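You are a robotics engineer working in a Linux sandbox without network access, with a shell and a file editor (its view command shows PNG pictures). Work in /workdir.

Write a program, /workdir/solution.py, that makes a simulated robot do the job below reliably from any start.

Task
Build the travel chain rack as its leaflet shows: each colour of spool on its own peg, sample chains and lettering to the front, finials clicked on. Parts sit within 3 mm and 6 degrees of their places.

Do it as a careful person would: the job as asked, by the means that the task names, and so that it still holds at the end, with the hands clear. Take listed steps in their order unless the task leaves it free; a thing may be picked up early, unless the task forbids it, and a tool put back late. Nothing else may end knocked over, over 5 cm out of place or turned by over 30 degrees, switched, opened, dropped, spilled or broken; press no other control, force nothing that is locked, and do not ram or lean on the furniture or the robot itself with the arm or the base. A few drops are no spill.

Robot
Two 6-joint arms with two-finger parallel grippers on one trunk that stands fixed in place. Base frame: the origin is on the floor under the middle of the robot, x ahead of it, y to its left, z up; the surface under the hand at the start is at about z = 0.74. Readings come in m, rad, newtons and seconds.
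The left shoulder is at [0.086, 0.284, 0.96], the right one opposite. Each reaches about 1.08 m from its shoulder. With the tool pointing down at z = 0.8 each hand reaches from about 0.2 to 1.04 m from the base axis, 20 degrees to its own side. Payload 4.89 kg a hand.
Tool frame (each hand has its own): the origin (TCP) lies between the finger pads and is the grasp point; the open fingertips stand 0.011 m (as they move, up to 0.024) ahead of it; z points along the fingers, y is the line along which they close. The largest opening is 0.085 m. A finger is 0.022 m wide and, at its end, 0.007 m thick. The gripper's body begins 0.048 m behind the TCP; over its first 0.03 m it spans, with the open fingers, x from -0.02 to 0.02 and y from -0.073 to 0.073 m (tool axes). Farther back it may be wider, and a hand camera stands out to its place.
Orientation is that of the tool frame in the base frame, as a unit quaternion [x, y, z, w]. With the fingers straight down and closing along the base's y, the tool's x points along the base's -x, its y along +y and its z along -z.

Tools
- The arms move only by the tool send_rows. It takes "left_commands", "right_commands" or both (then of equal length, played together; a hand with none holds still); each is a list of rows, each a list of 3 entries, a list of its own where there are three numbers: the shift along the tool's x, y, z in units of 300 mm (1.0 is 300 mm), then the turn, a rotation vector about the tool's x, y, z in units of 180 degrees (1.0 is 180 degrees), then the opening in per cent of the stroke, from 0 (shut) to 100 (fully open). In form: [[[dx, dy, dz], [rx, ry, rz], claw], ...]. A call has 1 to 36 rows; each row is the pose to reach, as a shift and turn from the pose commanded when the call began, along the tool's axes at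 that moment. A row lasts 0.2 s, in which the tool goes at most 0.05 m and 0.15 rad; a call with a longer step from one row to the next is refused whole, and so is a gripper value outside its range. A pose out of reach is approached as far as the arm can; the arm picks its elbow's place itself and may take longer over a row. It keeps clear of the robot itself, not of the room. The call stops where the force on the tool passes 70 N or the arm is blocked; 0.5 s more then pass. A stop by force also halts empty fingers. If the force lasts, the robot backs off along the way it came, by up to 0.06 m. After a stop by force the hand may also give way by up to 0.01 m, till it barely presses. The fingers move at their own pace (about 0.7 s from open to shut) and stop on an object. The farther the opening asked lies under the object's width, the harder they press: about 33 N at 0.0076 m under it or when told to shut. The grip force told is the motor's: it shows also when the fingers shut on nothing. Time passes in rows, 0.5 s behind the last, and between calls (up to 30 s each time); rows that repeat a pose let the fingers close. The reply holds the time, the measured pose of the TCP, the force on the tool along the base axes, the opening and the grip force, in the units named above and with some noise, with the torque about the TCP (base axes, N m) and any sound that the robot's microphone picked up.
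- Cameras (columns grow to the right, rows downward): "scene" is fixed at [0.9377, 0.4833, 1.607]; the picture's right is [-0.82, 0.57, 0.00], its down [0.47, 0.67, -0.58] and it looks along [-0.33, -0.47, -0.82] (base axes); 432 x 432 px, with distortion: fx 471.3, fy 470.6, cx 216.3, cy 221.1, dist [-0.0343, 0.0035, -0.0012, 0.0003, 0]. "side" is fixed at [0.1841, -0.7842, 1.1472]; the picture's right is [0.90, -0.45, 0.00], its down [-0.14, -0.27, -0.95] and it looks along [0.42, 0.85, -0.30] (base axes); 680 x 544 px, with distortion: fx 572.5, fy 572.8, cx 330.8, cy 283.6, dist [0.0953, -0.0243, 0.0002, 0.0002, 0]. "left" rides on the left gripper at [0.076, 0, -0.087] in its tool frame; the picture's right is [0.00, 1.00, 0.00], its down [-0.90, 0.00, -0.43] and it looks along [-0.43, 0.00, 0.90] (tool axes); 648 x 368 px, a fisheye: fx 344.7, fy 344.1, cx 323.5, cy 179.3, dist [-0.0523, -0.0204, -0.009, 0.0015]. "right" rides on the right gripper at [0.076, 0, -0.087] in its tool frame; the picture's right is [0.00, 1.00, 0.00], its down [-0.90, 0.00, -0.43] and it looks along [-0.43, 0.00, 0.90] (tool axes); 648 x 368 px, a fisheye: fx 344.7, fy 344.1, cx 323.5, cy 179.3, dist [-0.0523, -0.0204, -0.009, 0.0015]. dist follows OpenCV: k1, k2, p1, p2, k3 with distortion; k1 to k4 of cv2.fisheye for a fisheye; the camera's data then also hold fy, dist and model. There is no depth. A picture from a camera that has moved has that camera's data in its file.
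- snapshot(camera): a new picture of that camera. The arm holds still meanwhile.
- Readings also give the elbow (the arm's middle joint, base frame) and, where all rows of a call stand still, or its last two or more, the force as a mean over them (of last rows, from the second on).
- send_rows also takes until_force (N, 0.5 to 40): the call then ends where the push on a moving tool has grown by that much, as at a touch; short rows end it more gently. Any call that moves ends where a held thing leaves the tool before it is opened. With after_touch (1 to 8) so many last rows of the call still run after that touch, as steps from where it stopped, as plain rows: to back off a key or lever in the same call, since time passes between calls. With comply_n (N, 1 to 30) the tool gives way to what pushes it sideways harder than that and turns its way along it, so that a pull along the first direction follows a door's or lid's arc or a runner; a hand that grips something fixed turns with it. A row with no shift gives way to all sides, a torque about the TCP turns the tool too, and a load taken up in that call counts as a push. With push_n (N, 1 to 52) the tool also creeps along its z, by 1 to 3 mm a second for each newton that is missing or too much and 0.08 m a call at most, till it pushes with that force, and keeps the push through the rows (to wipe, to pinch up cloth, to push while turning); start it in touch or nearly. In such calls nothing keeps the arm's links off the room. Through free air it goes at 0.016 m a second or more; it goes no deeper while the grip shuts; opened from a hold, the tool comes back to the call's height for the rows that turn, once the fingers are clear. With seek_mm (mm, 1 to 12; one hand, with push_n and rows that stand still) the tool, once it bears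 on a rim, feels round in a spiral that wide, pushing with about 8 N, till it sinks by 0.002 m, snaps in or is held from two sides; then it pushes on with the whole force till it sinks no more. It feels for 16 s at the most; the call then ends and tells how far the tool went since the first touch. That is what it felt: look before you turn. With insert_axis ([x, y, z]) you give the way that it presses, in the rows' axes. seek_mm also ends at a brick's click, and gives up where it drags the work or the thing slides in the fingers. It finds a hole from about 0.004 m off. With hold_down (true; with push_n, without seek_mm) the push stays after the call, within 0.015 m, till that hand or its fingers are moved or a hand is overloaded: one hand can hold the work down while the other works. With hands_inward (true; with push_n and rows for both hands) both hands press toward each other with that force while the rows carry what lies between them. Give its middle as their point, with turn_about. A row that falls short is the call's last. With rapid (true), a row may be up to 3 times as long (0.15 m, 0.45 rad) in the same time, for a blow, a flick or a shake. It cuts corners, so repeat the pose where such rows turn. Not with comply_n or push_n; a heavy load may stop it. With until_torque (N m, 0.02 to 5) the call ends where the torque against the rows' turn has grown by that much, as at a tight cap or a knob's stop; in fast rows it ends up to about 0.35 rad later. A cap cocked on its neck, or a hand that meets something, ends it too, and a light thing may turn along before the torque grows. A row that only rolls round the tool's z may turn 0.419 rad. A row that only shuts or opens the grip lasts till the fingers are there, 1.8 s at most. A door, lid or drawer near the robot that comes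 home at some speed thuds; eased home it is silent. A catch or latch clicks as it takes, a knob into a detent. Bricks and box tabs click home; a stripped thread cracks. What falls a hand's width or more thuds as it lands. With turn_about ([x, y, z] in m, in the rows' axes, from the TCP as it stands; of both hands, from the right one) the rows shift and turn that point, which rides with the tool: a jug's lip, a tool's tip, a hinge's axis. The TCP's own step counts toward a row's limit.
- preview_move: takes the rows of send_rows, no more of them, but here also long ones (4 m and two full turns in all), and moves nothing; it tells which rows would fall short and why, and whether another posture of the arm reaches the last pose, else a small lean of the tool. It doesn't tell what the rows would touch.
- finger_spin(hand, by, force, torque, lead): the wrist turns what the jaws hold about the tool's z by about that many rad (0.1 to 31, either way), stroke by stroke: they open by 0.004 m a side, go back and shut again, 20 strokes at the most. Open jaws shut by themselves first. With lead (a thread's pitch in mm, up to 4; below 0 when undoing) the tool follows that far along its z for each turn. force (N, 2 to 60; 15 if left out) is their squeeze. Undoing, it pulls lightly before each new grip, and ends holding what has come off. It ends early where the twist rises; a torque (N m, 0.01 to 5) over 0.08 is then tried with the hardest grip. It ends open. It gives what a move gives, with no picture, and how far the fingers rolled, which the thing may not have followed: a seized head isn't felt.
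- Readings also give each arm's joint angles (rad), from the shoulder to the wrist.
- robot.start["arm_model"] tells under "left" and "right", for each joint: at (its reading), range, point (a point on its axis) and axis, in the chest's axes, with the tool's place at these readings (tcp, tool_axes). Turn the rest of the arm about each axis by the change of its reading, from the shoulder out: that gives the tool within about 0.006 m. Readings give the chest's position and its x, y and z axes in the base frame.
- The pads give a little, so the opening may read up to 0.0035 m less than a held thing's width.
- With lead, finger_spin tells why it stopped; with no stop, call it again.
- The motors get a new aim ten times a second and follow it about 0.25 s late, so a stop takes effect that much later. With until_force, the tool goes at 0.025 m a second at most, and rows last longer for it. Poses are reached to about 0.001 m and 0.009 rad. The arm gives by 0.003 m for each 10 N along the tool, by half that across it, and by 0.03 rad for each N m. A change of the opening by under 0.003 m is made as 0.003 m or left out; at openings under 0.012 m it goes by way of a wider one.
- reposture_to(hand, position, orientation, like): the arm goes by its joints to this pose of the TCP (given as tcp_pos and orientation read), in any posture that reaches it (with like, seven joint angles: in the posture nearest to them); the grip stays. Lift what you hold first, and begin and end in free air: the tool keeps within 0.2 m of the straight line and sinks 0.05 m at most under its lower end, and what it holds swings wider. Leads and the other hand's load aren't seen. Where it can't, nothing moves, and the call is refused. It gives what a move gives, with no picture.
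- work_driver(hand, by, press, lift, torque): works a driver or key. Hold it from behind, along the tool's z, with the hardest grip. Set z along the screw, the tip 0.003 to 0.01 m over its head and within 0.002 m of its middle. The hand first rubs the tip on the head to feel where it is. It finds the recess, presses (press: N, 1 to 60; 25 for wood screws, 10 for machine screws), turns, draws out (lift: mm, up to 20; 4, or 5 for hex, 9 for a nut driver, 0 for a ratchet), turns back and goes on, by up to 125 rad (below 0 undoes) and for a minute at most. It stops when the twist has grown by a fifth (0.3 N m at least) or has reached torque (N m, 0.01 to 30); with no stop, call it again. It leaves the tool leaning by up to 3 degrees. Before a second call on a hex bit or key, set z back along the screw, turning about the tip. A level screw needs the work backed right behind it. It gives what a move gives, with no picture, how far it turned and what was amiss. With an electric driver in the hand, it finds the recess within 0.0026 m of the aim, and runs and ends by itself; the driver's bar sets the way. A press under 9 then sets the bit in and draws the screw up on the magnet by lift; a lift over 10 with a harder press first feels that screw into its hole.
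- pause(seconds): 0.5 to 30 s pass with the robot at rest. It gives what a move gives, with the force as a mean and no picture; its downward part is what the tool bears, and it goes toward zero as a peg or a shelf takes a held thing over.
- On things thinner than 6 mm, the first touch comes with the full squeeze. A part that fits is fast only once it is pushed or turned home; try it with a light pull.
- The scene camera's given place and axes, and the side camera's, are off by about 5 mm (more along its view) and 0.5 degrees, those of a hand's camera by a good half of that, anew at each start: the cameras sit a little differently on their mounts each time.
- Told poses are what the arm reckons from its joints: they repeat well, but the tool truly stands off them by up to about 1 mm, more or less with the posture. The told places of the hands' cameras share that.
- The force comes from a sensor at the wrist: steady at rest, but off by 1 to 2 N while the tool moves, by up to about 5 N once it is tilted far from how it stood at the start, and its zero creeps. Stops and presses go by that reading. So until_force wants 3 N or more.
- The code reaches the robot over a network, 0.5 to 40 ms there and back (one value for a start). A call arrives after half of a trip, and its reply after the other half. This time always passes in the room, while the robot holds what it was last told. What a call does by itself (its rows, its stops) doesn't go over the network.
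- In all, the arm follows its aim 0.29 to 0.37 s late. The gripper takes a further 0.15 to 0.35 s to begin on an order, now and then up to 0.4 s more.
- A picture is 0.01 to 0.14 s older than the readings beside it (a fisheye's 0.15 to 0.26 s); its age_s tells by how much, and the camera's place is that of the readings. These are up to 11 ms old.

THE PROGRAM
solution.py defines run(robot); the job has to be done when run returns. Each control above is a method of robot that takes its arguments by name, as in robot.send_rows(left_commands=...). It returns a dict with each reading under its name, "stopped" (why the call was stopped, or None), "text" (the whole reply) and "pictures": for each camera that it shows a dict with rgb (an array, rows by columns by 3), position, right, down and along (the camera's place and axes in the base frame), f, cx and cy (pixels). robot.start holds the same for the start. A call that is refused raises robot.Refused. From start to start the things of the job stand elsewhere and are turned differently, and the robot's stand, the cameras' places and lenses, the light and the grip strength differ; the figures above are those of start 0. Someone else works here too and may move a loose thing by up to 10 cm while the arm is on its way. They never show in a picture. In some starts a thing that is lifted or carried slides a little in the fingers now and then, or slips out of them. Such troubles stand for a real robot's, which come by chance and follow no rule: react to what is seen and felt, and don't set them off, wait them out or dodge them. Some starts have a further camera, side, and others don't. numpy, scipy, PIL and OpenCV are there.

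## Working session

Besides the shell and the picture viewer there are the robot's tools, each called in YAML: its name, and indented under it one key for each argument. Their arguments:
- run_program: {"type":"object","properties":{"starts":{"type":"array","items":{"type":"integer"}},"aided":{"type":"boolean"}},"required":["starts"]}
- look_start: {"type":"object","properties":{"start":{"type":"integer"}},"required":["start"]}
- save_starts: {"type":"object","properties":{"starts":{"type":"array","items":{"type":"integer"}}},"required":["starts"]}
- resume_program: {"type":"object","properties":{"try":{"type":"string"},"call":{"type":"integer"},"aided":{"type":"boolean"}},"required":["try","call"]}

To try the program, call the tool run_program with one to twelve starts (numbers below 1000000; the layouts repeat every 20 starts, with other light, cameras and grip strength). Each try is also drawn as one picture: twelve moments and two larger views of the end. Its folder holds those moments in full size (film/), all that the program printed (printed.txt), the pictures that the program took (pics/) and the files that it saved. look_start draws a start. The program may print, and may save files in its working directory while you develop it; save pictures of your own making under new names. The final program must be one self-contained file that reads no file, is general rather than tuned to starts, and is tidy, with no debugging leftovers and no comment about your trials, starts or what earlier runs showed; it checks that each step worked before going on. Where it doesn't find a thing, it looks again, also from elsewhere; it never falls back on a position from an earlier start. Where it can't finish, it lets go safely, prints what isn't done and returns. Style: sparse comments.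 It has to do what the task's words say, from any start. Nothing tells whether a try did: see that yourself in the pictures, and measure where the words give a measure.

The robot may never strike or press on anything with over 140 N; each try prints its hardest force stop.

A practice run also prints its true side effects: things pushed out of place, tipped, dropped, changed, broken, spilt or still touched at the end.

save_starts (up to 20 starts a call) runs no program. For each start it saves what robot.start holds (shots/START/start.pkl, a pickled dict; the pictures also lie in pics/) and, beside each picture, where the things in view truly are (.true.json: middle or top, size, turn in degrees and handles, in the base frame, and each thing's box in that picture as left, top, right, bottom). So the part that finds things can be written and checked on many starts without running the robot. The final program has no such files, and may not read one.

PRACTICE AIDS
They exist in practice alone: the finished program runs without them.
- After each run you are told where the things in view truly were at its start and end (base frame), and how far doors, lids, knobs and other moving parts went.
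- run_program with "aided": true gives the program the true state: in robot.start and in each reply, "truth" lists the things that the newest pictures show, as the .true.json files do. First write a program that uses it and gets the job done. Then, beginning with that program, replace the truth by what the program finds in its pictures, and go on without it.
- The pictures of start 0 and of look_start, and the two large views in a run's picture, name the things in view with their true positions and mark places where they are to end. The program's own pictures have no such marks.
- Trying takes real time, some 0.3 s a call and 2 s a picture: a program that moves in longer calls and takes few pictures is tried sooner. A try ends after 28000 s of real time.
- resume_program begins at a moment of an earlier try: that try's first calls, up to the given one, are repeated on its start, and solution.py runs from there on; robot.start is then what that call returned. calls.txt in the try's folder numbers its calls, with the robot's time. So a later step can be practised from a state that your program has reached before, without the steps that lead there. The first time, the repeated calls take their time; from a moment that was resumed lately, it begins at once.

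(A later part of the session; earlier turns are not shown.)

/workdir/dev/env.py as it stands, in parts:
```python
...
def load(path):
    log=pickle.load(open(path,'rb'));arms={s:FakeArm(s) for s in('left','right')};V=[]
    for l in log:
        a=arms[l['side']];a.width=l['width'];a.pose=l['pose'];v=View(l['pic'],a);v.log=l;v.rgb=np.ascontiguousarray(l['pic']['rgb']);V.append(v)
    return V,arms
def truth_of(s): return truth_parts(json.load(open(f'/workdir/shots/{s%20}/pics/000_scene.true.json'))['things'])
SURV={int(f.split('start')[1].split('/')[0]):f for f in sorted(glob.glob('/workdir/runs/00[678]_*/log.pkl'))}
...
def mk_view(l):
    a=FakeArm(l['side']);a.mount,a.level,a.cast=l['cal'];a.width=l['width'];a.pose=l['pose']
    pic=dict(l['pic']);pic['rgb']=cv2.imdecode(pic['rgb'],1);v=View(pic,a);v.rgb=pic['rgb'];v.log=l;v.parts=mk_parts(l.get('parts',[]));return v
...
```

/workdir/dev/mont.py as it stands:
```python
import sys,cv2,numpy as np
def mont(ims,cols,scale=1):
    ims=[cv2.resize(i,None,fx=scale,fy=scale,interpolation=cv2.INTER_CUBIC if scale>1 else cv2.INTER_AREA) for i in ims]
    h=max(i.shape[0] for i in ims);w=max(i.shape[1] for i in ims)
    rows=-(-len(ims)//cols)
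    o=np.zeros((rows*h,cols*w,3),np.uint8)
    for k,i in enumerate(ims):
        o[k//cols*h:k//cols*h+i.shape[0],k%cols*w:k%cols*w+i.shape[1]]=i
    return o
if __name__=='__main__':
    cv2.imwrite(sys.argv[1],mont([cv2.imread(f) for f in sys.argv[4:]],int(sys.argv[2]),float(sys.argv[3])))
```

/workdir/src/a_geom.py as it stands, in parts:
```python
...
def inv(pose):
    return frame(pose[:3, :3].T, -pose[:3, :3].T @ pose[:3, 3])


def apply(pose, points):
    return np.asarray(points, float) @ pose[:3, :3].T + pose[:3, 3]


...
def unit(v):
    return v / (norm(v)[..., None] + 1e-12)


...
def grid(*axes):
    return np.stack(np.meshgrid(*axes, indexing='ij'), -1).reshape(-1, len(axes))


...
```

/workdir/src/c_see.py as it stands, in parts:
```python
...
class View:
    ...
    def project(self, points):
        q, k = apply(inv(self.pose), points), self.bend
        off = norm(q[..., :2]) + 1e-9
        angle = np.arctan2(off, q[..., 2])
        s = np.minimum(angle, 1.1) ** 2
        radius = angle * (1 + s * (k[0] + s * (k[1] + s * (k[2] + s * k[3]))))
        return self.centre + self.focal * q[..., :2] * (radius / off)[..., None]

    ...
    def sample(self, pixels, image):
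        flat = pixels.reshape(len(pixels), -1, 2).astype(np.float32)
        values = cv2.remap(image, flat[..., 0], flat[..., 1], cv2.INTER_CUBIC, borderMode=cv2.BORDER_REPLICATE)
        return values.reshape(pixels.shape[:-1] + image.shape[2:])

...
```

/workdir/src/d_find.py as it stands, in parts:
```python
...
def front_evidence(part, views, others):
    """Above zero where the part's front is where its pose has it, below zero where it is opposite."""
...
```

run_program:
  starts: [160,161,162,163,164,165,166,167,168,169]

```text
start 160: the program ran to its end; ended at 938 s after 429 calls; force stops 0; side effects: none; picture: runs/028_start160/film.png
truly, at the start (base frame, m): travel rack base middle [0.679, 0.048, 0.75], turned -89.0 degrees; stepped plywood cheek middle [0.738, 0.274, 0.849], turned -91.0 degrees; stepped plywood cheek middle [0.737, 0.214, 0.849], turned -91.0 degrees; peg shelf middle [0.56, -0.231, 0.758], turned -81.0 degrees; velvet sample bar middle [0.697, -0.224, 0.766], turned -88.0 degrees; peg shelf middle [0.639, -0.212, 0.758], turned -88.0 degrees; velvet sample bar middle [0.801, -0.198, 0.766], turned -103.0 degrees; red painted spool middle [0.564, 0.073, 0.762], turned 104.0 degrees; blue painted spool middle [0.456, 0.239, 0.762], turned -38.0 degrees; yellow painted spool middle [0.505, -0.01, 0.762], turned 97.0 degrees; green painted spool middle [0.446, 0.183, 0.762], turned 64.0 degrees; black painted spool middle [0.499, 0.091, 0.762], turned 109.0 degrees; pink painted spool middle [0.563, -0.051, 0.762], turned 78.0 degrees; white painted spool middle [0.446, 0.29, 0.762], turned 106.0 degrees; purple painted spool middle [0.525, 0.154, 0.762], turned 102.0 degrees; grooved top rail middle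 [0.418, -0.009, 0.747], turned -103.0 degrees
truly, at the end (base frame, m): travel rack base middle [0.679, 0.048, 0.75], turned -89.0 degrees; stepped plywood cheek middle [0.682, -0.043, 0.851], turned -88.0 degrees; stepped plywood cheek middle [0.677, 0.137, 0.851], turned -88.0 degrees; peg shelf middle [0.649, 0.047, 0.819], turned -88.0 degrees; velvet sample bar middle [0.684, 0.048, 0.844], turned -88.0 degrees; peg shelf middle [0.715, 0.048, 0.864], turned 92.0 degrees; velvet sample bar middle [0.619, 0.046, 0.799], turned -89.0 degrees; red painted spool middle [0.647, 0.107, 0.833], turned 75.0 degrees; blue painted spool middle [0.649, 0.067, 0.833], turned -36.0 degrees; yellow painted spool middle [0.65, 0.027, 0.833], turned 115.0 degrees; green painted spool middle [0.652, -0.013, 0.833], turned 48.0 degrees; black painted spool middle [0.714, 0.108, 0.878], turned 100.0 degrees; pink painted spool middle [0.714, 0.068, 0.878], turned 110.0 degrees; white painted spool middle [0.716, 0.028, 0.878], turned 115.0 degrees; purple painted spool middle [0.717, -0.012, 0.878], turned 9.0 degrees; grooved top rail middle [0.746, 0.049, 0.938], turned -88.0 degrees
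the bar slipped out; trying again
the rail has been moved; trying again
the sign slipped out; trying again
the sign slipped out; trying again

start 161: the program ran to its end; ended at 618 s after 298 calls; force stops 0; side effects: none; picture: runs/028_start161/film.png
truly, at the start (base frame, m): travel rack base middle [0.693, -0.04, 0.75], turned 1.0 degrees; stepped plywood cheek middle [0.702, 0.21, 0.849], turned -90.0 degrees; stepped plywood cheek middle [0.702, 0.15, 0.849], turned -90.0 degrees; peg shelf middle [0.402, -0.181, 0.758], turned 92.0 degrees; velvet sample bar middle [0.753, -0.277, 0.766], turned -99.0 degrees; peg shelf middle [0.607, -0.284, 0.758], turned -97.0 degrees; velvet sample bar middle [0.816, -0.289, 0.766], turned -87.0 degrees; red painted spool middle [0.542, -0.016, 0.762], turned 89.0 degrees; blue painted spool middle [0.488, 0.093, 0.762], turned 113.0 degrees; yellow painted spool middle [0.512, -0.164, 0.762], turned 127.0 degrees; green painted spool middle [0.433, 0.042, 0.762], turned 82.0 degrees; black painted spool middle [0.483, 0.019, 0.762], turned -116.0 degrees; pink painted spool middle [0.507, -0.109, 0.762], turned -40.0 degrees; white painted spool middle [0.482, 0.293, 0.762], turned -14.0 degrees; purple painted spool middle [0.484, -0.035, 0.762], turned 108.0 degrees; grooved top rail middle [0.672, -0.292, 0.747], turned -88.0 degrees
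truly, at the end (base frame, m): travel rack base middle [0.693, -0.04, 0.75], turned 1.0 degrees; stepped plywood cheek middle [0.783, -0.038, 0.851], turned 1.0 degrees; stepped plywood cheek middle [0.604, -0.041, 0.851], turned 1.0 degrees; peg shelf middle [0.694, -0.07, 0.819], turned 1.0 degrees; velvet sample bar middle [0.694, -0.1, 0.799], turned 1.0 degrees; peg shelf middle [0.693, -0.004, 0.864], turned -179.0 degrees; velvet sample bar middle [0.694, -0.035, 0.844], turned 1.0 degrees; red painted spool middle [0.635, -0.07, 0.833], turned 180.0 degrees; blue painted spool middle [0.675, -0.069, 0.833], turned 115.0 degrees; yellow painted spool middle [0.715, -0.07, 0.833], turned 158.0 degrees; green painted spool middle [0.754, -0.07, 0.833], turned -8.0 degrees; black painted spool middle [0.634, -0.005, 0.878], turned -172.0 degrees; pink painted spool middle [0.673, -0.004, 0.878], turned -54.0 degrees; white painted spool middle [0.713, -0.004, 0.878], turned -73.0 degrees; purple painted spool middle [0.754, -0.004, 0.878], turned 93.0 degrees; grooved top rail middle [0.693, 0.027, 0.938], turned -179.0 degrees

start 162: the program ran to its end; ended at 749 s after 339 calls; force stops 0; side effects: none; picture: runs/028_start162/film.png
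truly, at the start (base frame, m): travel rack base middle [0.739, 0.005, 0.75], turned 78.0 degrees; stepped plywood cheek middle [0.779, 0.253, 0.849], turned -95.0 degrees; stepped plywood cheek middle [0.773, 0.193, 0.849], turned -95.0 degrees; peg shelf middle [0.479, -0.024, 0.758], turned 77.0 degrees; velvet sample bar middle [0.8, -0.245, 0.766], turned -90.0 degrees; peg shelf middle [0.597, -0.295, 0.758], turned -55.0 degrees; velvet sample bar middle [0.95, -0.247, 0.766], turned 129.0 degrees; red painted spool middle [0.594, 0.033, 0.762], turned 91.0 degrees; blue painted spool middle [0.533, 0.221, 0.762], turned 99.0 degrees; yellow painted spool middle [0.587, -0.148, 0.762], turned 86.0 degrees; green painted spool middle [0.615, 0.197, 0.762], turned 88.0 degrees; black painted spool middle [0.573, 0.129, 0.762], turned 103.0 degrees; pink painted spool middle [0.594, -0.042, 0.762], turned 114.0 degrees; white painted spool middle [0.525, 0.328, 0.762], turned 95.0 degrees; purple painted spool middle [0.607, 0.077, 0.762], turned 90.0 degrees; grooved top rail middle [0.737, -0.282, 0.747], turned 88.0 degrees
truly, at the end (base frame, m): travel rack base middle [0.739, 0.005, 0.75], turned 78.0 degrees; stepped plywood cheek middle [0.72, -0.083, 0.851], turned 77.0 degrees; stepped plywood cheek middle [0.758, 0.093, 0.851], turned 77.0 degrees; peg shelf middle [0.769, -0.001, 0.819], turned 78.0 degrees; velvet sample bar middle [0.735, 0.007, 0.844], turned 78.0 degrees; peg shelf middle [0.705, 0.013, 0.864], turned -102.0 degrees; velvet sample bar middle [0.798, -0.009, 0.799], turned 78.0 degrees; red painted spool middle [0.757, -0.06, 0.833], turned 108.0 degrees; blue painted spool middle [0.765, -0.021, 0.833], turned 146.0 degrees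; yellow painted spool middle [0.774, 0.019, 0.833], turned 145.0 degrees; green painted spool middle [0.782, 0.057, 0.833], turned 135.0 degrees; black painted spool middle [0.692, -0.045, 0.878], turned 130.0 degrees; pink painted spool middle [0.7, -0.006, 0.878], turned 102.0 degrees; white painted spool middle [0.709, 0.032, 0.878], turned 23.0 degrees; purple painted spool middle [0.718, 0.072, 0.878], turned -11.0 degrees; grooved top rail middle [0.675, 0.02, 0.938], turned 78.0 degrees
the green spool has been moved; trying again

start 163: the program ran to its end; ended at 643 s after 304 calls; force stops 0; side effects: none; picture: runs/028_start163/film.png
truly, at the start (base frame, m): travel rack base middle [0.723, -0.004, 0.75], turned 18.0 degrees; stepped plywood cheek middle [0.771, 0.248, 0.849], turned -88.0 degrees; stepped plywood cheek middle [0.774, 0.188, 0.849], turned -88.0 degrees; peg shelf middle [0.4, -0.138, 0.758], turned -89.0 degrees; velvet sample bar middle [0.741, -0.326, 0.766], turned 84.0 degrees; peg shelf middle [0.492, -0.297, 0.758], turned 89.0 degrees; velvet sample bar middle [0.875, -0.32, 0.766], turned 59.0 degrees; red painted spool middle [0.545, 0.025, 0.762], turned 84.0 degrees; blue painted spool middle [0.486, 0.214, 0.762], turned 106.0 degrees; yellow painted spool middle [0.608, -0.158, 0.762], turned -114.0 degrees; green painted spool middle [0.564, 0.212, 0.762], turned -44.0 degrees; black painted spool middle [0.623, 0.213, 0.762], turned 91.0 degrees; pink painted spool middle [0.511, -0.046, 0.762], turned 98.0 degrees; white painted spool middle [0.417, 0.236, 0.762], turned 111.0 degrees; purple painted spool middle [0.582, 0.141, 0.762], turned 98.0 degrees; grooved top rail middle [0.623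, -0.335, 0.747], turned 50.0 degrees
truly, at the end (base frame, m): travel rack base middle [0.723, -0.004, 0.75], turned 18.0 degrees; stepped plywood cheek middle [0.808, 0.023, 0.851], turned 18.0 degrees; stepped plywood cheek middle [0.637, -0.033, 0.851], turned 18.0 degrees; peg shelf middle [0.712, 0.028, 0.864], turned 18.0 degrees; velvet sample bar middle [0.742, -0.063, 0.799], turned 18.0 degrees; peg shelf middle [0.732, -0.034, 0.819], turned -162.0 degrees; velvet sample bar middle [0.722, -0.001, 0.844], turned 18.0 degrees; red painted spool middle [0.676, -0.054, 0.833], turned 57.0 degrees; blue painted spool middle [0.713, -0.041, 0.833], turned 178.0 degrees; yellow painted spool middle [0.752, -0.028, 0.833], turned -110.0 degrees; green painted spool middle [0.789, -0.015, 0.833], turned -49.0 degrees; black painted spool middle [0.654, 0.009, 0.878], turned 65.0 degrees; pink painted spool middle [0.693, 0.021, 0.878], turned 116.0 degrees; white painted spool middle [0.731, 0.034, 0.878], turned 115.0 degrees; purple painted spool middle [0.769, 0.047, 0.878], turned 146.0 degrees; grooved top rail middle [0.702, 0.058, 0.938], turned 19.0 degrees

start 164: the program ran to its end; ended at 693 s after 324 calls; force stops 0; side effects: none; picture: runs/028_start164/film.png
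truly, at the start (base frame, m): travel rack base middle [0.808, -0.052, 0.75], turned -90.0 degrees; stepped plywood cheek middle [0.816, 0.177, 0.849], turned -89.0 degrees; stepped plywood cheek middle [0.817, 0.117, 0.849], turned -89.0 degrees; peg shelf middle [0.574, -0.278, 0.758], turned -44.0 degrees; velvet sample bar middle [0.825, -0.295, 0.766], turned -89.0 degrees; peg shelf middle [0.717, -0.292, 0.758], turned -87.0 degrees; velvet sample bar middle [0.992, -0.336, 0.766], turned 24.0 degrees; red painted spool middle [0.693, -0.024, 0.762], turned 81.0 degrees; blue painted spool middle [0.586, 0.22, 0.762], turned 55.0 degrees; yellow painted spool middle [0.592, -0.1, 0.762], turned 126.0 degrees; green painted spool middle [0.559, 0.121, 0.762], turned 106.0 degrees; black painted spool middle [0.64, 0.136, 0.762], turned -142.0 degrees; pink painted spool middle [0.669, -0.111, 0.762], turned 78.0 degrees; white painted spool middle [0.672, 0.276, 0.762], turned 117.0 degrees; purple painted spool middle [0.573, -0.039, 0.762], turned 166.0 degrees; grooved top rail middle [0.778, -0.29, 0.747], turned -92.0 degrees
truly, at the end (base frame, m): travel rack base middle [0.808, -0.052, 0.75], turned -90.0 degrees; stepped plywood cheek middle [0.809, 0.038, 0.851], turned -90.0 degrees; stepped plywood cheek middle [0.808, -0.142, 0.851], turned -90.0 degrees; peg shelf middle [0.778, -0.052, 0.819], turned -91.0 degrees; velvet sample bar middle [0.813, -0.053, 0.844], turned -91.0 degrees; peg shelf middle [0.844, -0.052, 0.864], turned 89.0 degrees; velvet sample bar middle [0.748, -0.052, 0.799], turned -90.0 degrees; red painted spool middle [0.779, 0.008, 0.833], turned 67.0 degrees; blue painted spool middle [0.778, -0.032, 0.833], turned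 -34.0 degrees; yellow painted spool middle [0.777, -0.071, 0.833], turned 66.0 degrees; green painted spool middle [0.777, -0.113, 0.833], turned 112.0 degrees; black painted spool middle [0.844, 0.007, 0.878], turned -142.0 degrees; pink painted spool middle [0.844, -0.032, 0.878], turned 128.0 degrees; white painted spool middle [0.844, -0.071, 0.878], turned 98.0 degrees; purple painted spool middle [0.843, -0.112, 0.878], turned 75.0 degrees; grooved top rail middle [0.874, -0.052, 0.938], turned -90.0 degrees
the yellow spool has been moved; trying again

start 165: the program ran to its end; ended at 682 s after 310 calls; force stops 0; side effects: none; picture: runs/028_start165/film.png
truly, at the start (base frame, m): travel rack base middle [0.731, 0.01, 0.75], turned -78.0 degrees; stepped plywood cheek middle [0.772, 0.262, 0.849], turned -89.0 degrees; stepped plywood cheek middle [0.773, 0.202, 0.849], turned -89.0 degrees; peg shelf middle [0.414, -0.129, 0.758], turned 90.0 degrees; velvet sample bar middle [0.755, -0.25, 0.766], turned 95.0 degrees; peg shelf middle [0.594, -0.262, 0.758], turned -81.0 degrees; velvet sample bar middle [0.832, -0.24, 0.766], turned -94.0 degrees; red painted spool middle [0.519, 0.04, 0.762], turned -52.0 degrees; blue painted spool middle [0.466, 0.215, 0.762], turned 69.0 degrees; yellow painted spool middle [0.575, 0.027, 0.762], turned 84.0 degrees; green painted spool middle [0.592, 0.26, 0.762], turned 59.0 degrees; black painted spool middle [0.478, 0.109, 0.762], turned 119.0 degrees; pink painted spool middle [0.547, -0.1, 0.762], turned -161.0 degrees; white painted spool middle [0.538, 0.289, 0.762], turned 94.0 degrees; purple painted spool middle [0.533, 0.143, 0.762], turned -36.0 degrees; grooved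 top rail middle [0.666, -0.312, 0.747], turned 93.0 degrees
truly, at the end (base frame, m): travel rack base middle [0.731, 0.01, 0.75], turned -78.0 degrees; stepped plywood cheek middle [0.749, -0.078, 0.851], turned -78.0 degrees; stepped plywood cheek middle [0.712, 0.098, 0.851], turned -78.0 degrees; peg shelf middle [0.765, 0.018, 0.864], turned 102.0 degrees; velvet sample bar middle [0.671, -0.003, 0.799], turned -78.0 degrees; peg shelf middle [0.701, 0.004, 0.819], turned -78.0 degrees; velvet sample bar middle [0.735, 0.011, 0.844], turned -78.0 degrees; red painted spool middle [0.688, 0.062, 0.833], turned -10.0 degrees; blue painted spool middle [0.697, 0.023, 0.833], turned 36.0 degrees; yellow painted spool middle [0.705, -0.016, 0.833], turned 170.0 degrees; green painted spool middle [0.713, -0.055, 0.833], turned 117.0 degrees; black painted spool middle [0.753, 0.075, 0.878], turned 175.0 degrees; pink painted spool middle [0.761, 0.037, 0.878], turned -179.0 degrees; white painted spool middle [0.769, -0.002, 0.878], turned 20.0 degrees; purple painted spool middle [0.778, -0.041, 0.878], turned -70.0 degrees; grooved top rail middle [0.795, 0.024, 0.938], turned 102.0 degrees

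start 166: the program ran to its end; ended at 659 s after 308 calls; force stops 0; side effects: none; picture: runs/028_start166/film.png
truly, at the start (base frame, m): travel rack base middle [0.649, -0.064, 0.75], turned -8.0 degrees; stepped plywood cheek middle [0.689, 0.186, 0.849], turned -88.0 degrees; stepped plywood cheek middle [0.692, 0.126, 0.849], turned -88.0 degrees; peg shelf middle [0.36, -0.173, 0.758], turned -19.0 degrees; velvet sample bar middle [0.698, -0.307, 0.766], turned -99.0 degrees; peg shelf middle [0.528, -0.383, 0.758], turned -84.0 degrees; velvet sample bar middle [0.879, -0.343, 0.766], turned -130.0 degrees; red painted spool middle [0.537, 0.085, 0.762], turned 134.0 degrees; blue painted spool middle [0.504, 0.216, 0.762], turned 89.0 degrees; yellow painted spool middle [0.548, -0.221, 0.762], turned 99.0 degrees; green painted spool middle [0.465, 0.144, 0.762], turned 153.0 degrees; black painted spool middle [0.432, -0.001, 0.762], turned 115.0 degrees; pink painted spool middle [0.452, -0.076, 0.762], turned 99.0 degrees; white painted spool middle [0.588, 0.32, 0.762], turned 51.0 degrees; purple painted spool middle [0.475, 0.085, 0.762], turned 117.0 degrees; grooved top rail middle [0.625, -0.288, 0.747], turned -92.0 degrees
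truly, at the end (base frame, m): travel rack base middle [0.649, -0.064, 0.75], turned -8.0 degrees; stepped plywood cheek middle [0.738, -0.076, 0.851], turned -8.0 degrees; stepped plywood cheek middle [0.561, -0.052, 0.851], turned -8.0 degrees; peg shelf middle [0.645, -0.095, 0.819], turned -8.0 degrees; velvet sample bar middle [0.65, -0.059, 0.844], turned -8.0 degrees; peg shelf middle [0.654, -0.029, 0.864], turned -7.0 degrees; velvet sample bar middle [0.641, -0.124, 0.799], turned -7.0 degrees; red painted spool middle [0.585, -0.087, 0.833], turned 149.0 degrees; blue painted spool middle [0.625, -0.092, 0.833], turned -9.0 degrees; yellow painted spool middle [0.665, -0.097, 0.833], turned 46.0 degrees; green painted spool middle [0.706, -0.103, 0.833], turned 59.0 degrees; black painted spool middle [0.594, -0.021, 0.878], turned 62.0 degrees; pink painted spool middle [0.635, -0.027, 0.878], turned 90.0 degrees; white painted spool middle [0.675, -0.032, 0.878], turned -76.0 degrees; purple painted spool middle [0.714, -0.037, 0.878], turned 90.0 degrees; grooved top rail middle [0.659, 0.002, 0.938], turned 172.0 degrees
the pink spool has been moved; trying again

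start 167: the program ran to its end; ended at 680 s after 320 calls; force stops 0; side effects: none; picture: runs/028_start167/film.png
truly, at the start (base frame, m): travel rack base middle [0.709, 0.03, 0.75], turned -91.0 degrees; stepped plywood cheek middle [0.695, 0.257, 0.849], turned -84.0 degrees; stepped plywood cheek middle [0.701, 0.198, 0.849], turned -84.0 degrees; peg shelf middle [0.406, 0.066, 0.758], turned -81.0 degrees; velvet sample bar middle [0.71, -0.283, 0.766], turned -91.0 degrees; peg shelf middle [0.583, -0.291, 0.758], turned -87.0 degrees; velvet sample bar middle [0.778, -0.26, 0.766], turned 94.0 degrees; red painted spool middle [0.587, 0.008, 0.762], turned 126.0 degrees; blue painted spool middle [0.469, 0.252, 0.762], turned 69.0 degrees; yellow painted spool middle [0.467, -0.144, 0.762], turned -31.0 degrees; green painted spool middle [0.536, 0.197, 0.762], turned 159.0 degrees; black painted spool middle [0.553, 0.096, 0.762], turned 63.0 degrees; pink painted spool middle [0.528, -0.117, 0.762], turned -56.0 degrees; white painted spool middle [0.491, 0.318, 0.762], turned 88.0 degrees; purple painted spool middle [0.479, 0.039, 0.762], turned 120.0 degrees; grooved top rail middle [0.656, -0.269, 0.747], turned -87.0 degrees
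truly, at the end (base frame, m): travel rack base middle [0.709, 0.03, 0.75], turned -91.0 degrees; stepped plywood cheek middle [0.711, 0.12, 0.851], turned -91.0 degrees; stepped plywood cheek middle [0.709, -0.06, 0.851], turned -91.0 degrees; peg shelf middle [0.679, 0.03, 0.819], turned -91.0 degrees; velvet sample bar middle [0.649, 0.031, 0.799], turned -91.0 degrees; peg shelf middle [0.745, 0.03, 0.864], turned -90.0 degrees; velvet sample bar middle [0.714, 0.03, 0.844], turned -91.0 degrees; red painted spool middle [0.68, 0.09, 0.833], turned 156.0 degrees; blue painted spool middle [0.679, 0.051, 0.833], turned 22.0 degrees; yellow painted spool middle [0.678, 0.01, 0.833], turned 60.0 degrees; green painted spool middle [0.678, -0.03, 0.833], turned -142.0 degrees; black painted spool middle [0.745, 0.09, 0.878], turned 107.0 degrees; pink painted spool middle [0.745, 0.05, 0.878], turned -71.0 degrees; white painted spool middle [0.744, 0.01, 0.878], turned 96.0 degrees; purple painted spool middle [0.744, -0.031, 0.878], turned 99.0 degrees; grooved top rail middle [0.775, 0.03, 0.938], turned -91.0 degrees
the shelf has been moved; trying again

start 168: the program ran to its end; ended at 707 s after 328 calls; force stops 0; side effects: none; picture: runs/028_start168/film.png
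truly, at the start (base frame, m): travel rack base middle [0.698, 0.111, 0.75], turned -90.0 degrees; stepped plywood cheek middle [0.74, 0.351, 0.849], turned -94.0 degrees; stepped plywood cheek middle [0.736, 0.291, 0.849], turned -94.0 degrees; peg shelf middle [0.485, 0.062, 0.758], turned 83.0 degrees; velvet sample bar middle [0.73, -0.151, 0.766], turned -91.0 degrees; peg shelf middle [0.534, -0.162, 0.758], turned 153.0 degrees; velvet sample bar middle [0.856, -0.257, 0.766], turned -77.0 degrees; red painted spool middle [0.551, 0.128, 0.762], turned 80.0 degrees; blue painted spool middle [0.473, 0.256, 0.762], turned 66.0 degrees; yellow painted spool middle [0.613, -0.042, 0.762], turned -71.0 degrees; green painted spool middle [0.561, 0.312, 0.762], turned 82.0 degrees; black painted spool middle [0.555, 0.266, 0.762], turned 88.0 degrees; pink painted spool middle [0.587, 0.012, 0.762], turned 87.0 degrees; white painted spool middle [0.457, 0.388, 0.762], turned 90.0 degrees; purple painted spool middle [0.531, 0.214, 0.762], turned 70.0 degrees; grooved top rail middle [0.682, -0.157, 0.747], turned -95.0 degrees
truly, at the end (base frame, m): travel rack base middle [0.698, 0.111, 0.75], turned -90.0 degrees; stepped plywood cheek middle [0.698, 0.021, 0.851], turned -90.0 degrees; stepped plywood cheek middle [0.698, 0.201, 0.851], turned -90.0 degrees; peg shelf middle [0.734, 0.111, 0.864], turned 90.0 degrees; velvet sample bar middle [0.703, 0.11, 0.844], turned -90.0 degrees; peg shelf middle [0.667, 0.111, 0.819], turned 90.0 degrees; velvet sample bar middle [0.637, 0.111, 0.799], turned -90.0 degrees; red painted spool middle [0.668, 0.17, 0.833], turned 34.0 degrees; blue painted spool middle [0.667, 0.131, 0.833], turned -24.0 degrees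; yellow painted spool middle [0.668, 0.091, 0.833], turned -57.0 degrees; green painted spool middle [0.668, 0.051, 0.833], turned 82.0 degrees; black painted spool middle [0.733, 0.171, 0.878], turned 74.0 degrees; pink painted spool middle [0.733, 0.13, 0.878], turned 42.0 degrees; white painted spool middle [0.734, 0.09, 0.878], turned 89.0 degrees; purple painted spool middle [0.734, 0.05, 0.878], turned 127.0 degrees; grooved top rail middle [0.764, 0.111, 0.938], turned -90.0 degrees
the white spool has been moved; trying again

start 169: the program ran to its end; ended at 652 s after 311 calls; force stops 0; side effects: none; picture: runs/028_start169/film.png
truly, at the start (base frame, m): travel rack base middle [0.762, 0.006, 0.75], turned -99.0 degrees; stepped plywood cheek middle [0.816, 0.255, 0.849], turned -82.0 degrees; stepped plywood cheek middle [0.824, 0.195, 0.849], turned -82.0 degrees; peg shelf middle [0.471, -0.194, 0.758], turned 89.0 degrees; velvet sample bar middle [0.809, -0.284, 0.766], turned -95.0 degrees; peg shelf middle [0.577, -0.359, 0.758], turned -109.0 degrees; velvet sample bar middle [0.963, -0.295, 0.766], turned -37.0 degrees; red painted spool middle [0.614, 0.015, 0.762], turned 117.0 degrees; blue painted spool middle [0.552, 0.148, 0.762], turned -127.0 degrees; yellow painted spool middle [0.561, -0.131, 0.762], turned 20.0 degrees; green painted spool middle [0.495, 0.143, 0.762], turned 85.0 degrees; black painted spool middle [0.622, 0.16, 0.762], turned 65.0 degrees; pink painted spool middle [0.568, -0.054, 0.762], turned 106.0 degrees; white painted spool middle [0.538, 0.33, 0.762], turned 44.0 degrees; purple painted spool middle [0.603, 0.084, 0.762], turned 118.0 degrees; grooved top rail middle [0.76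, -0.243, 0.747], turned -87.0 degrees
truly, at the end (base frame, m): travel rack base middle [0.762, 0.006, 0.75], turned -99.0 degrees; stepped plywood cheek middle [0.776, 0.095, 0.851], turned -99.0 degrees; stepped plywood cheek middle [0.747, -0.082, 0.851], turned -99.0 degrees; peg shelf middle [0.731, 0.012, 0.819], turned 81.0 degrees; velvet sample bar middle [0.766, 0.006, 0.844], turned -99.0 degrees; peg shelf middle [0.796, 0.001, 0.864], turned -99.0 degrees; velvet sample bar middle [0.701, 0.017, 0.799], turned -99.0 degrees; red painted spool middle [0.74, 0.071, 0.833], turned 78.0 degrees; blue painted spool middle [0.734, 0.032, 0.833], turned -136.0 degrees; yellow painted spool middle [0.728, -0.008, 0.833], turned -34.0 degrees; green painted spool middle [0.722, -0.048, 0.833], turned 76.0 degrees; black painted spool middle [0.805, 0.06, 0.878], turned 100.0 degrees; pink painted spool middle [0.799, 0.021, 0.878], turned 67.0 degrees; white painted spool middle [0.793, -0.019, 0.878], turned -25.0 degrees; purple painted spool middle [0.786, -0.058, 0.878], turned -176.0 degrees; grooved top rail middle [0.826, -0.004, 0.938], turned -99.0 degrees
```

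```bash
cd /workdir; ls runs/028_start160/film; ls runs/028_start160/pics | tail -4; cat dev/pics.py; python - <<'E'
import cv2,glob
for f in sorted(glob.glob('/workdir/runs/028_start160/film/*.png'))[-4:]: print(f,cv2.imread(f).shape)
E
tail -5 runs/028_start160/calls.txt; grep -c -i snap runs/028_*/calls.txt
```

```text
00_0s.png
01_26s.png
02_88s.png
03_116s.png
04_157s.png
05_229s.png
06_291s.png
07_411s.png
08_508s.png
09_636s.png
10_881s.png
11_938s.png
471_left.json
471_left.png
477_left.json
477_left.png
from env import *
import resource
def pic_views(d,n0=0,n1=None,A=None,width=85.3):
    A=A or {s:FakeArm(s) for s in('left','right')};V=[]
    for f in [f for f in sorted(glob.glob(f'/workdir/runs/{d}/pics/*.png')) if '/000_' not in f][n0:n1]:
        pic=json.load(open(f[:-3]+'json'));pic['rgb']=cv2.imread(f)[...,::-1].copy();a=A[f[:-4].split('_')[-1]]
        axes=Rotation.from_matrix(np.array([pic[k] for k in('right','down','along')]).T).as_matrix()
        a.pose=frame(axes,1000*np.array(pic['position']))@inv(MOUNT);a.width=width
        v=View(pic,a);v.rgb=pic['rgb'];V.append(v)
    return V,A
def rss(): return resource.getrusage(resource.RUSAGE_SELF).ru_maxrss//1024
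if __name__=='__main__':
    d=sys.argv[1];V,A=pic_views(d,0,int(sys.argv[2]));print(rss())
    for n in range(13,len(V)+1,13):
        t0=time.time();P=take_stock(A.values(),V[:n]);print(n,round(time.time()-t0),'s',rss(),'MB',' '.join(f'{p.kind[:3]} {p.merit:.2f}' for p in P if p.merit),flush=True)
    c=Clutter(V,P);print(rss())
/workdir/runs/028_start160/film/08_508s.png (400, 640, 3)
/workdir/runs/028_start160/film/09_636s.png (400, 640, 3)
/workdir/runs/028_start160/film/10_881s.png (400, 640, 3)
/workdir/runs/028_start160/film/11_938s.png (400, 640, 3)
425 929.9 s send_rows
426 930.9 s send_rows
427 933.0 s send_rows
428 933.0 s snapshot
429 937.6 s send_rows
runs/028_start160/calls.txt:123
runs/028_start161/calls.txt:85
runs/028_start162/calls.txt:96
runs/028_start163/calls.txt:85
runs/028_start164/calls.txt:90
runs/028_start165/calls.txt:85
runs/028_start166/calls.txt:90
runs/028_start167/calls.txt:90
runs/028_start168/calls.txt:90
runs/028_start169/calls.txt:89
```

View /workdir/runs/028_start160/film.png

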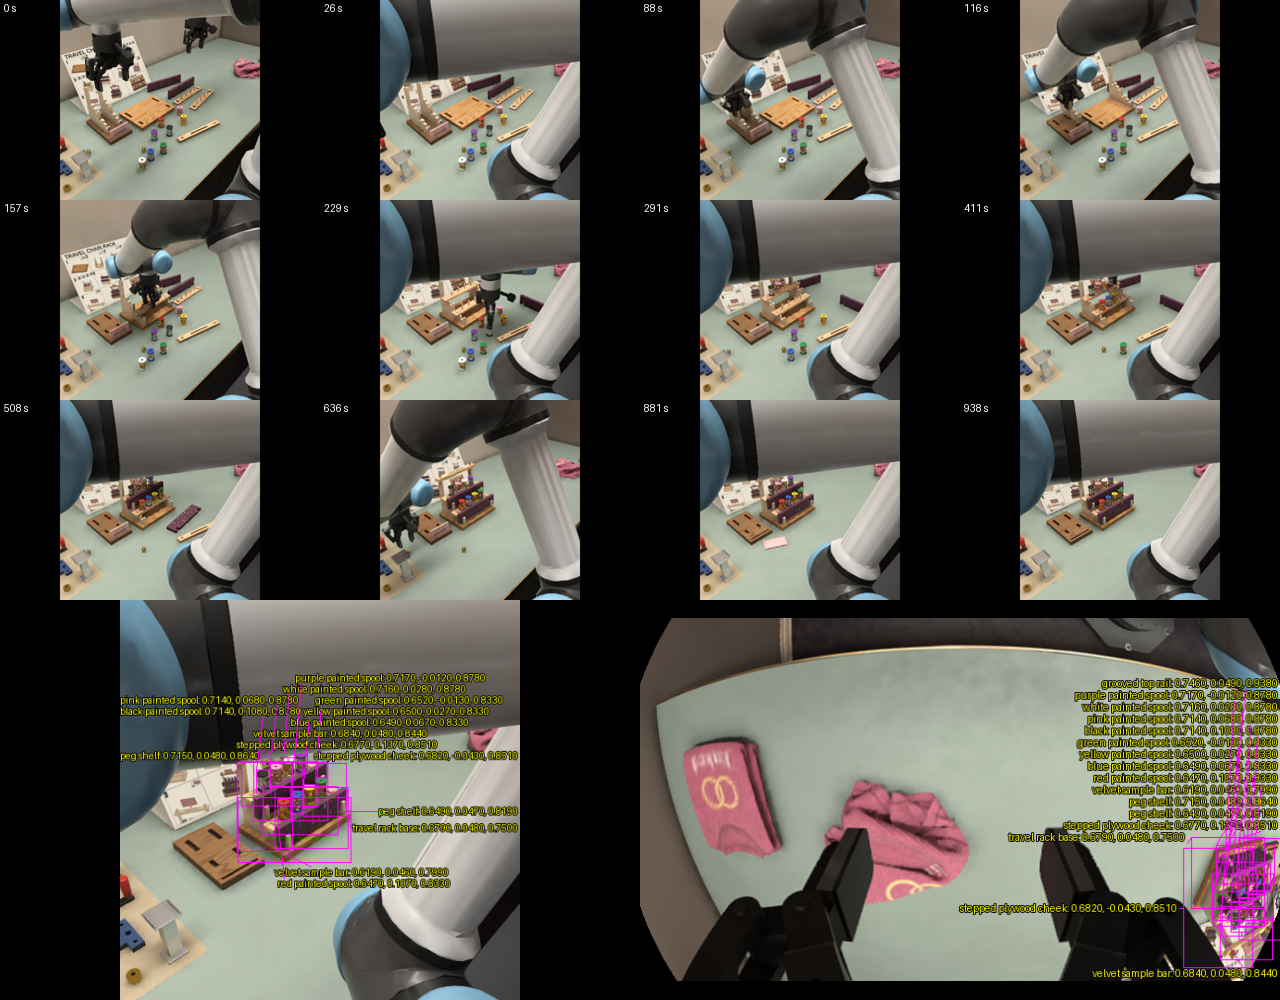

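```bash
cd /workdir/dev; cat > last.py <<'E'
import cv2,glob,sys,numpy as np
from mont import mont
ims=[]
for d in sorted(glob.glob('/workdir/runs/'+sys.argv[1])):
    F=sorted(glob.glob(d+'/pics/*.png'),key=lambda f:int(f.split('/')[-1].split('_')[0]))
    for k in map(int,sys.argv[2].split(',')):
        im=cv2.rotate(cv2.imread(F[k]),cv2.ROTATE_180);cv2.putText(im,d[-3:]+' '+F[k].split('/')[-1],(5,15),0,.5,(0,255,255),1);ims.append(im)
cv2.imwrite('/workdir/v/a.png',mont(ims,2))
E
python last.py '028_*' -1
```

```text
(no output)
```

View /workdir/v/a.png

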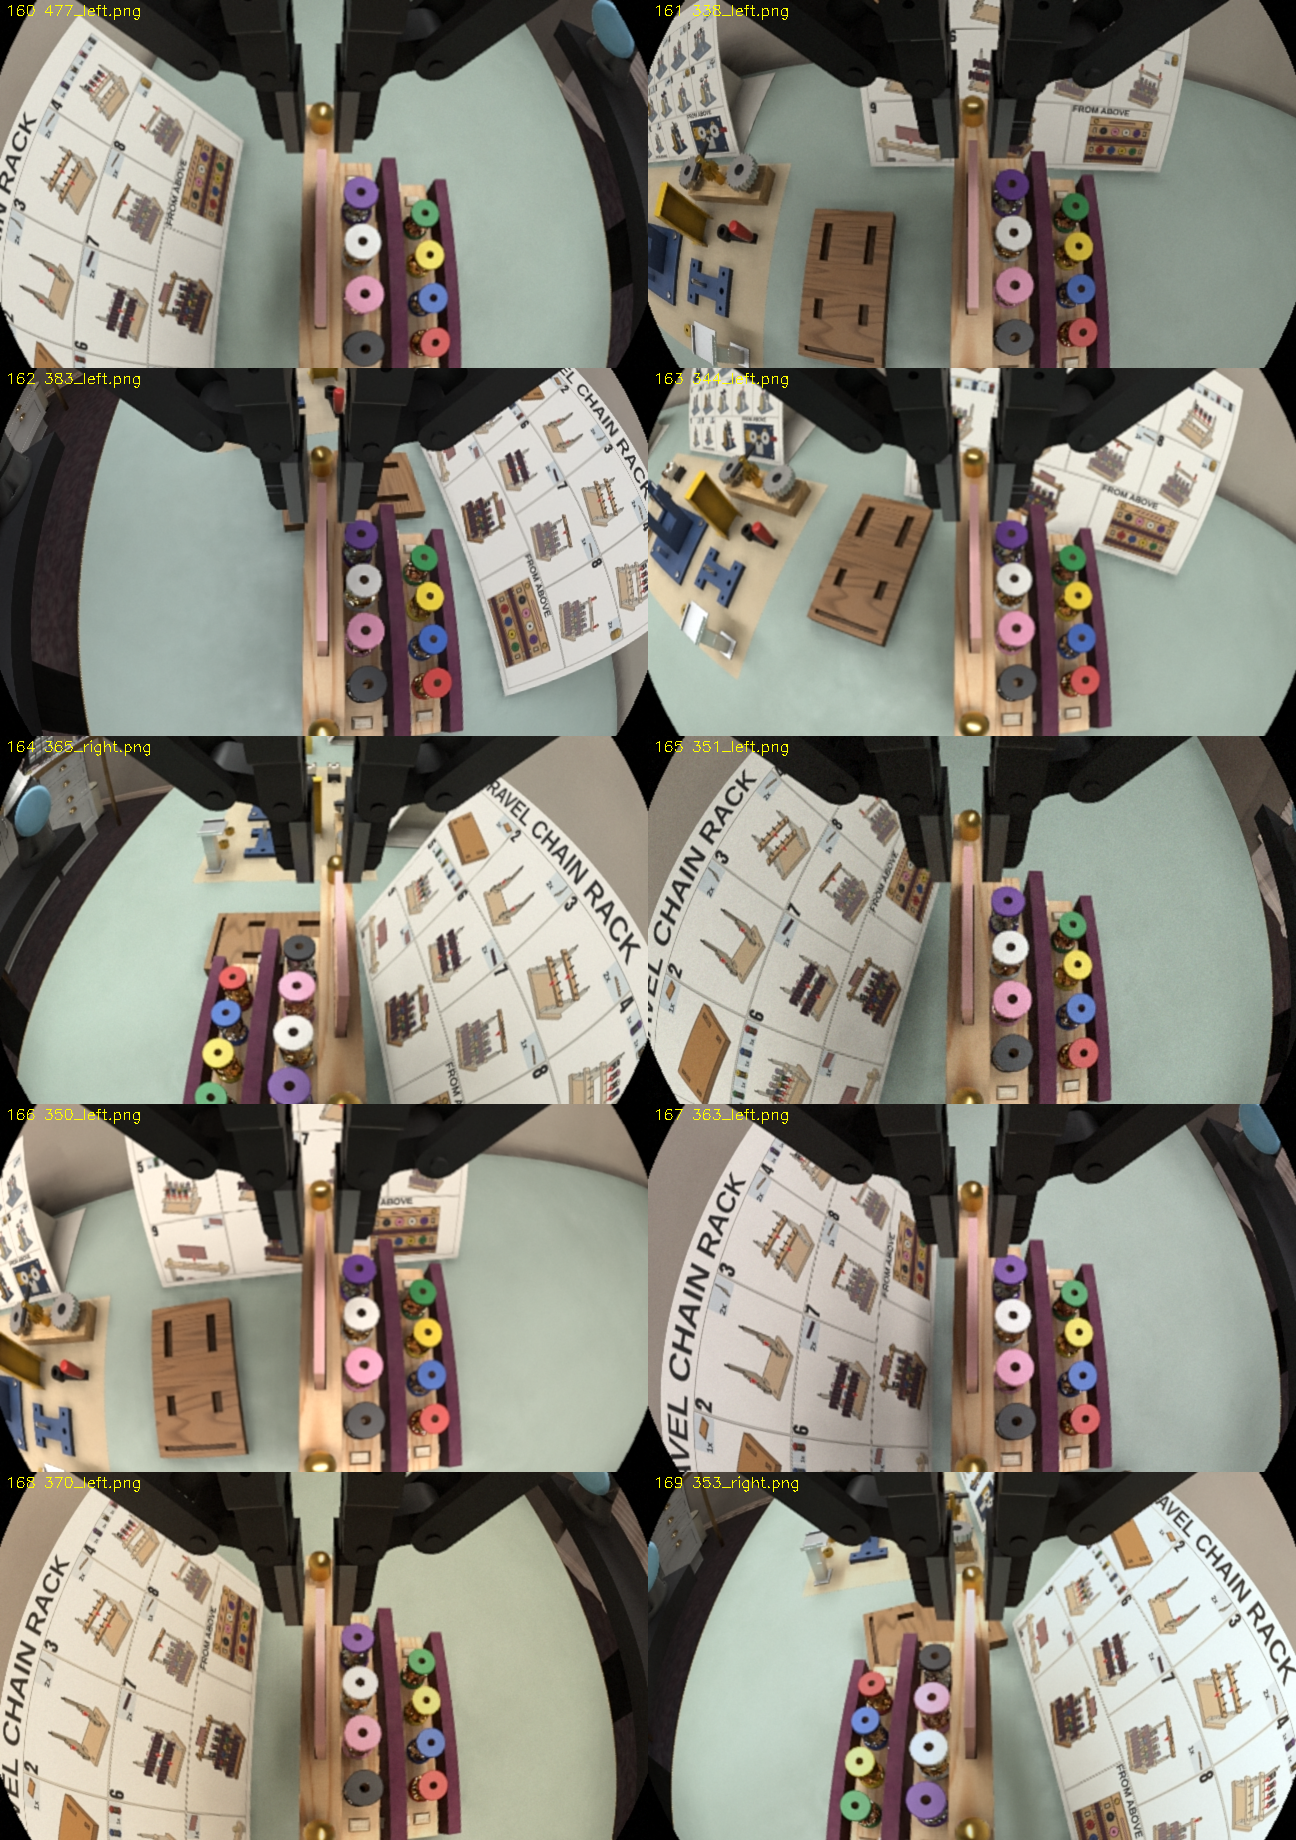

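```bash
cd /workdir/dev; cat > lastfilm.py <<'E'
import cv2,glob,sys,json,numpy as np
from mont import mont
ims=[]
for d in sorted(glob.glob('/workdir/runs/'+sys.argv[1])):
    s=int(d.split('start')[1]);c=json.load(open(d+'/pics/000_scene.json'))
    b=[t for t in json.load(open(f'/workdir/shots/{s%20}/pics/000_scene.true.json'))['things'] if 'base' in t['name']][0]
    im=cv2.imread(sorted(glob.glob(d+'/film/*.png'))[-1]);h,w=cv2.imread(d+'/pics/000_scene.png').shape[:2]
    k=min(im.shape[0]/h,im.shape[1]/w);p=np.array([*b['centre'][:2],.87])-c['position'];z=p@c['along']
    u=(c['cx']+c['f']*(p@c['right'])/z-w/2)*k+im.shape[1]/2;v=(c['cy']+c['f']*(p@c['down'])/z-h/2)*k+im.shape[0]/2
    r=int(.18*c['f']/z*k);cr=cv2.resize(cv2.getRectSubPix(im,(2*r,2*r),(u,v)),(380,380),interpolation=cv2.INTER_CUBIC)
    cv2.putText(cr,str(s),(5,15),0,.5,(0,255,255),1);ims.append(cr)
cv2.imwrite('/workdir/v/a.png',mont(ims,4))
E
python lastfilm.py '028_*'
```

```text
(no output)
```

View /workdir/v/a.png

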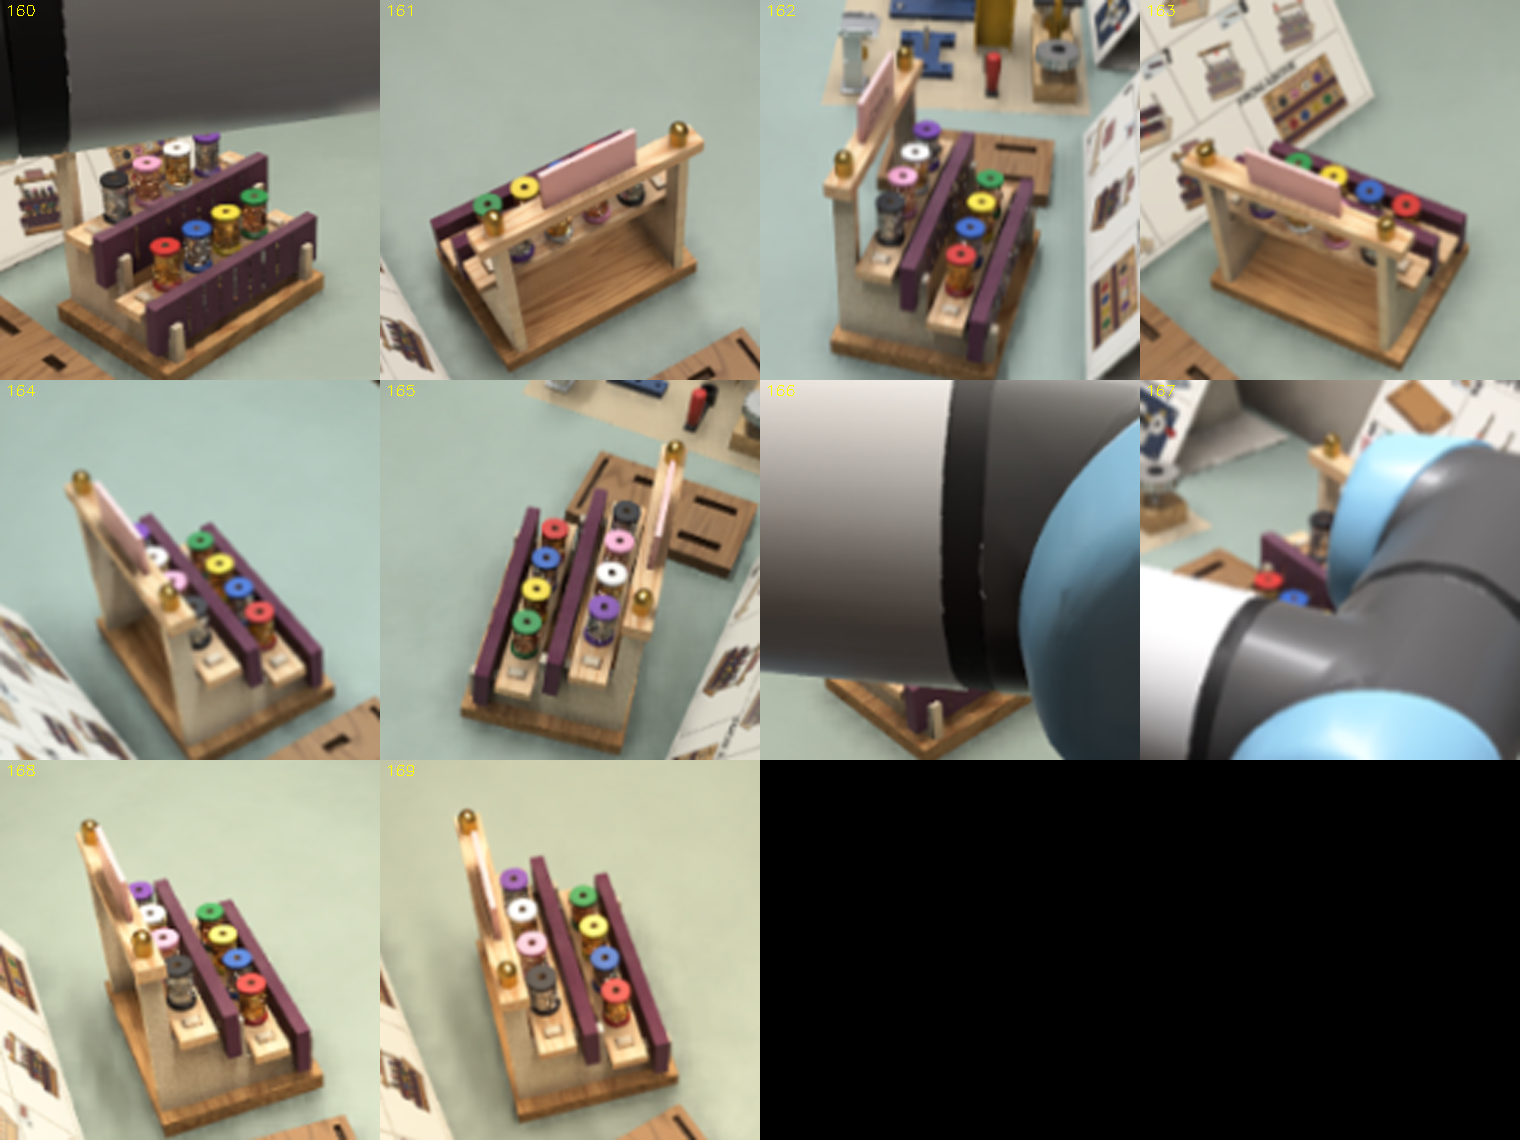

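```bash
cd /workdir/dev; export OMP_NUM_THREADS=1; cat > let0.py <<'E'
from env import *
out={}
for f in sorted(glob.glob('/workdir/runs/0[12]*/log.pkl')):
    d=f.split('/')[-2];L=pickle.load(open(f,'rb'))
    if len(L)<30 or 'cal' not in L[-1]: continue
    if any(k=='sign' and s is not None for k,p,c,s in L[-1].get('parts',[])) and not L[-2].get('parts'): out[d]=L[-4:]
pickle.dump(out,open('/workdir/v/ends.pkl','wb'));print(len(out))
E
python let0.py; cat > let1.py <<'E'
from env import *
E=pickle.load(open('/workdir/v/ends.pkl','rb'));ims=[];prof=[]
for d,L in E.items():
    V=[mk_view(l) for l in L];P=V[-1].parts;s=[p for p in P if p.kind=='sign'][0]
    sq=[-unit(apply(inv(s.pose),v.eye)-s.solid.middle)[1] for v in V];v=V[int(np.argmax(sq))]
    pts=grid(np.arange(-45,45.1,.5),[-2.5],np.arange(50,-.1,-.5));im=v.sample(v.project(apply(s.pose,pts)),v.soft).reshape(181,101,3).transpose(1,0,2)
    im=np.uint8(im.clip(0,255))[...,::-1].copy();cv2.putText(im,f'{d[:3]}/{d[9:]} {max(sq):.2f} {front_evidence(s,V,P):.1f}',(2,97),0,.4,(255,0,0),1);ims.append(im)
cv2.imwrite('/workdir/v/a.png',mont(ims,8))
E
python let1.py
```

```text
51
```

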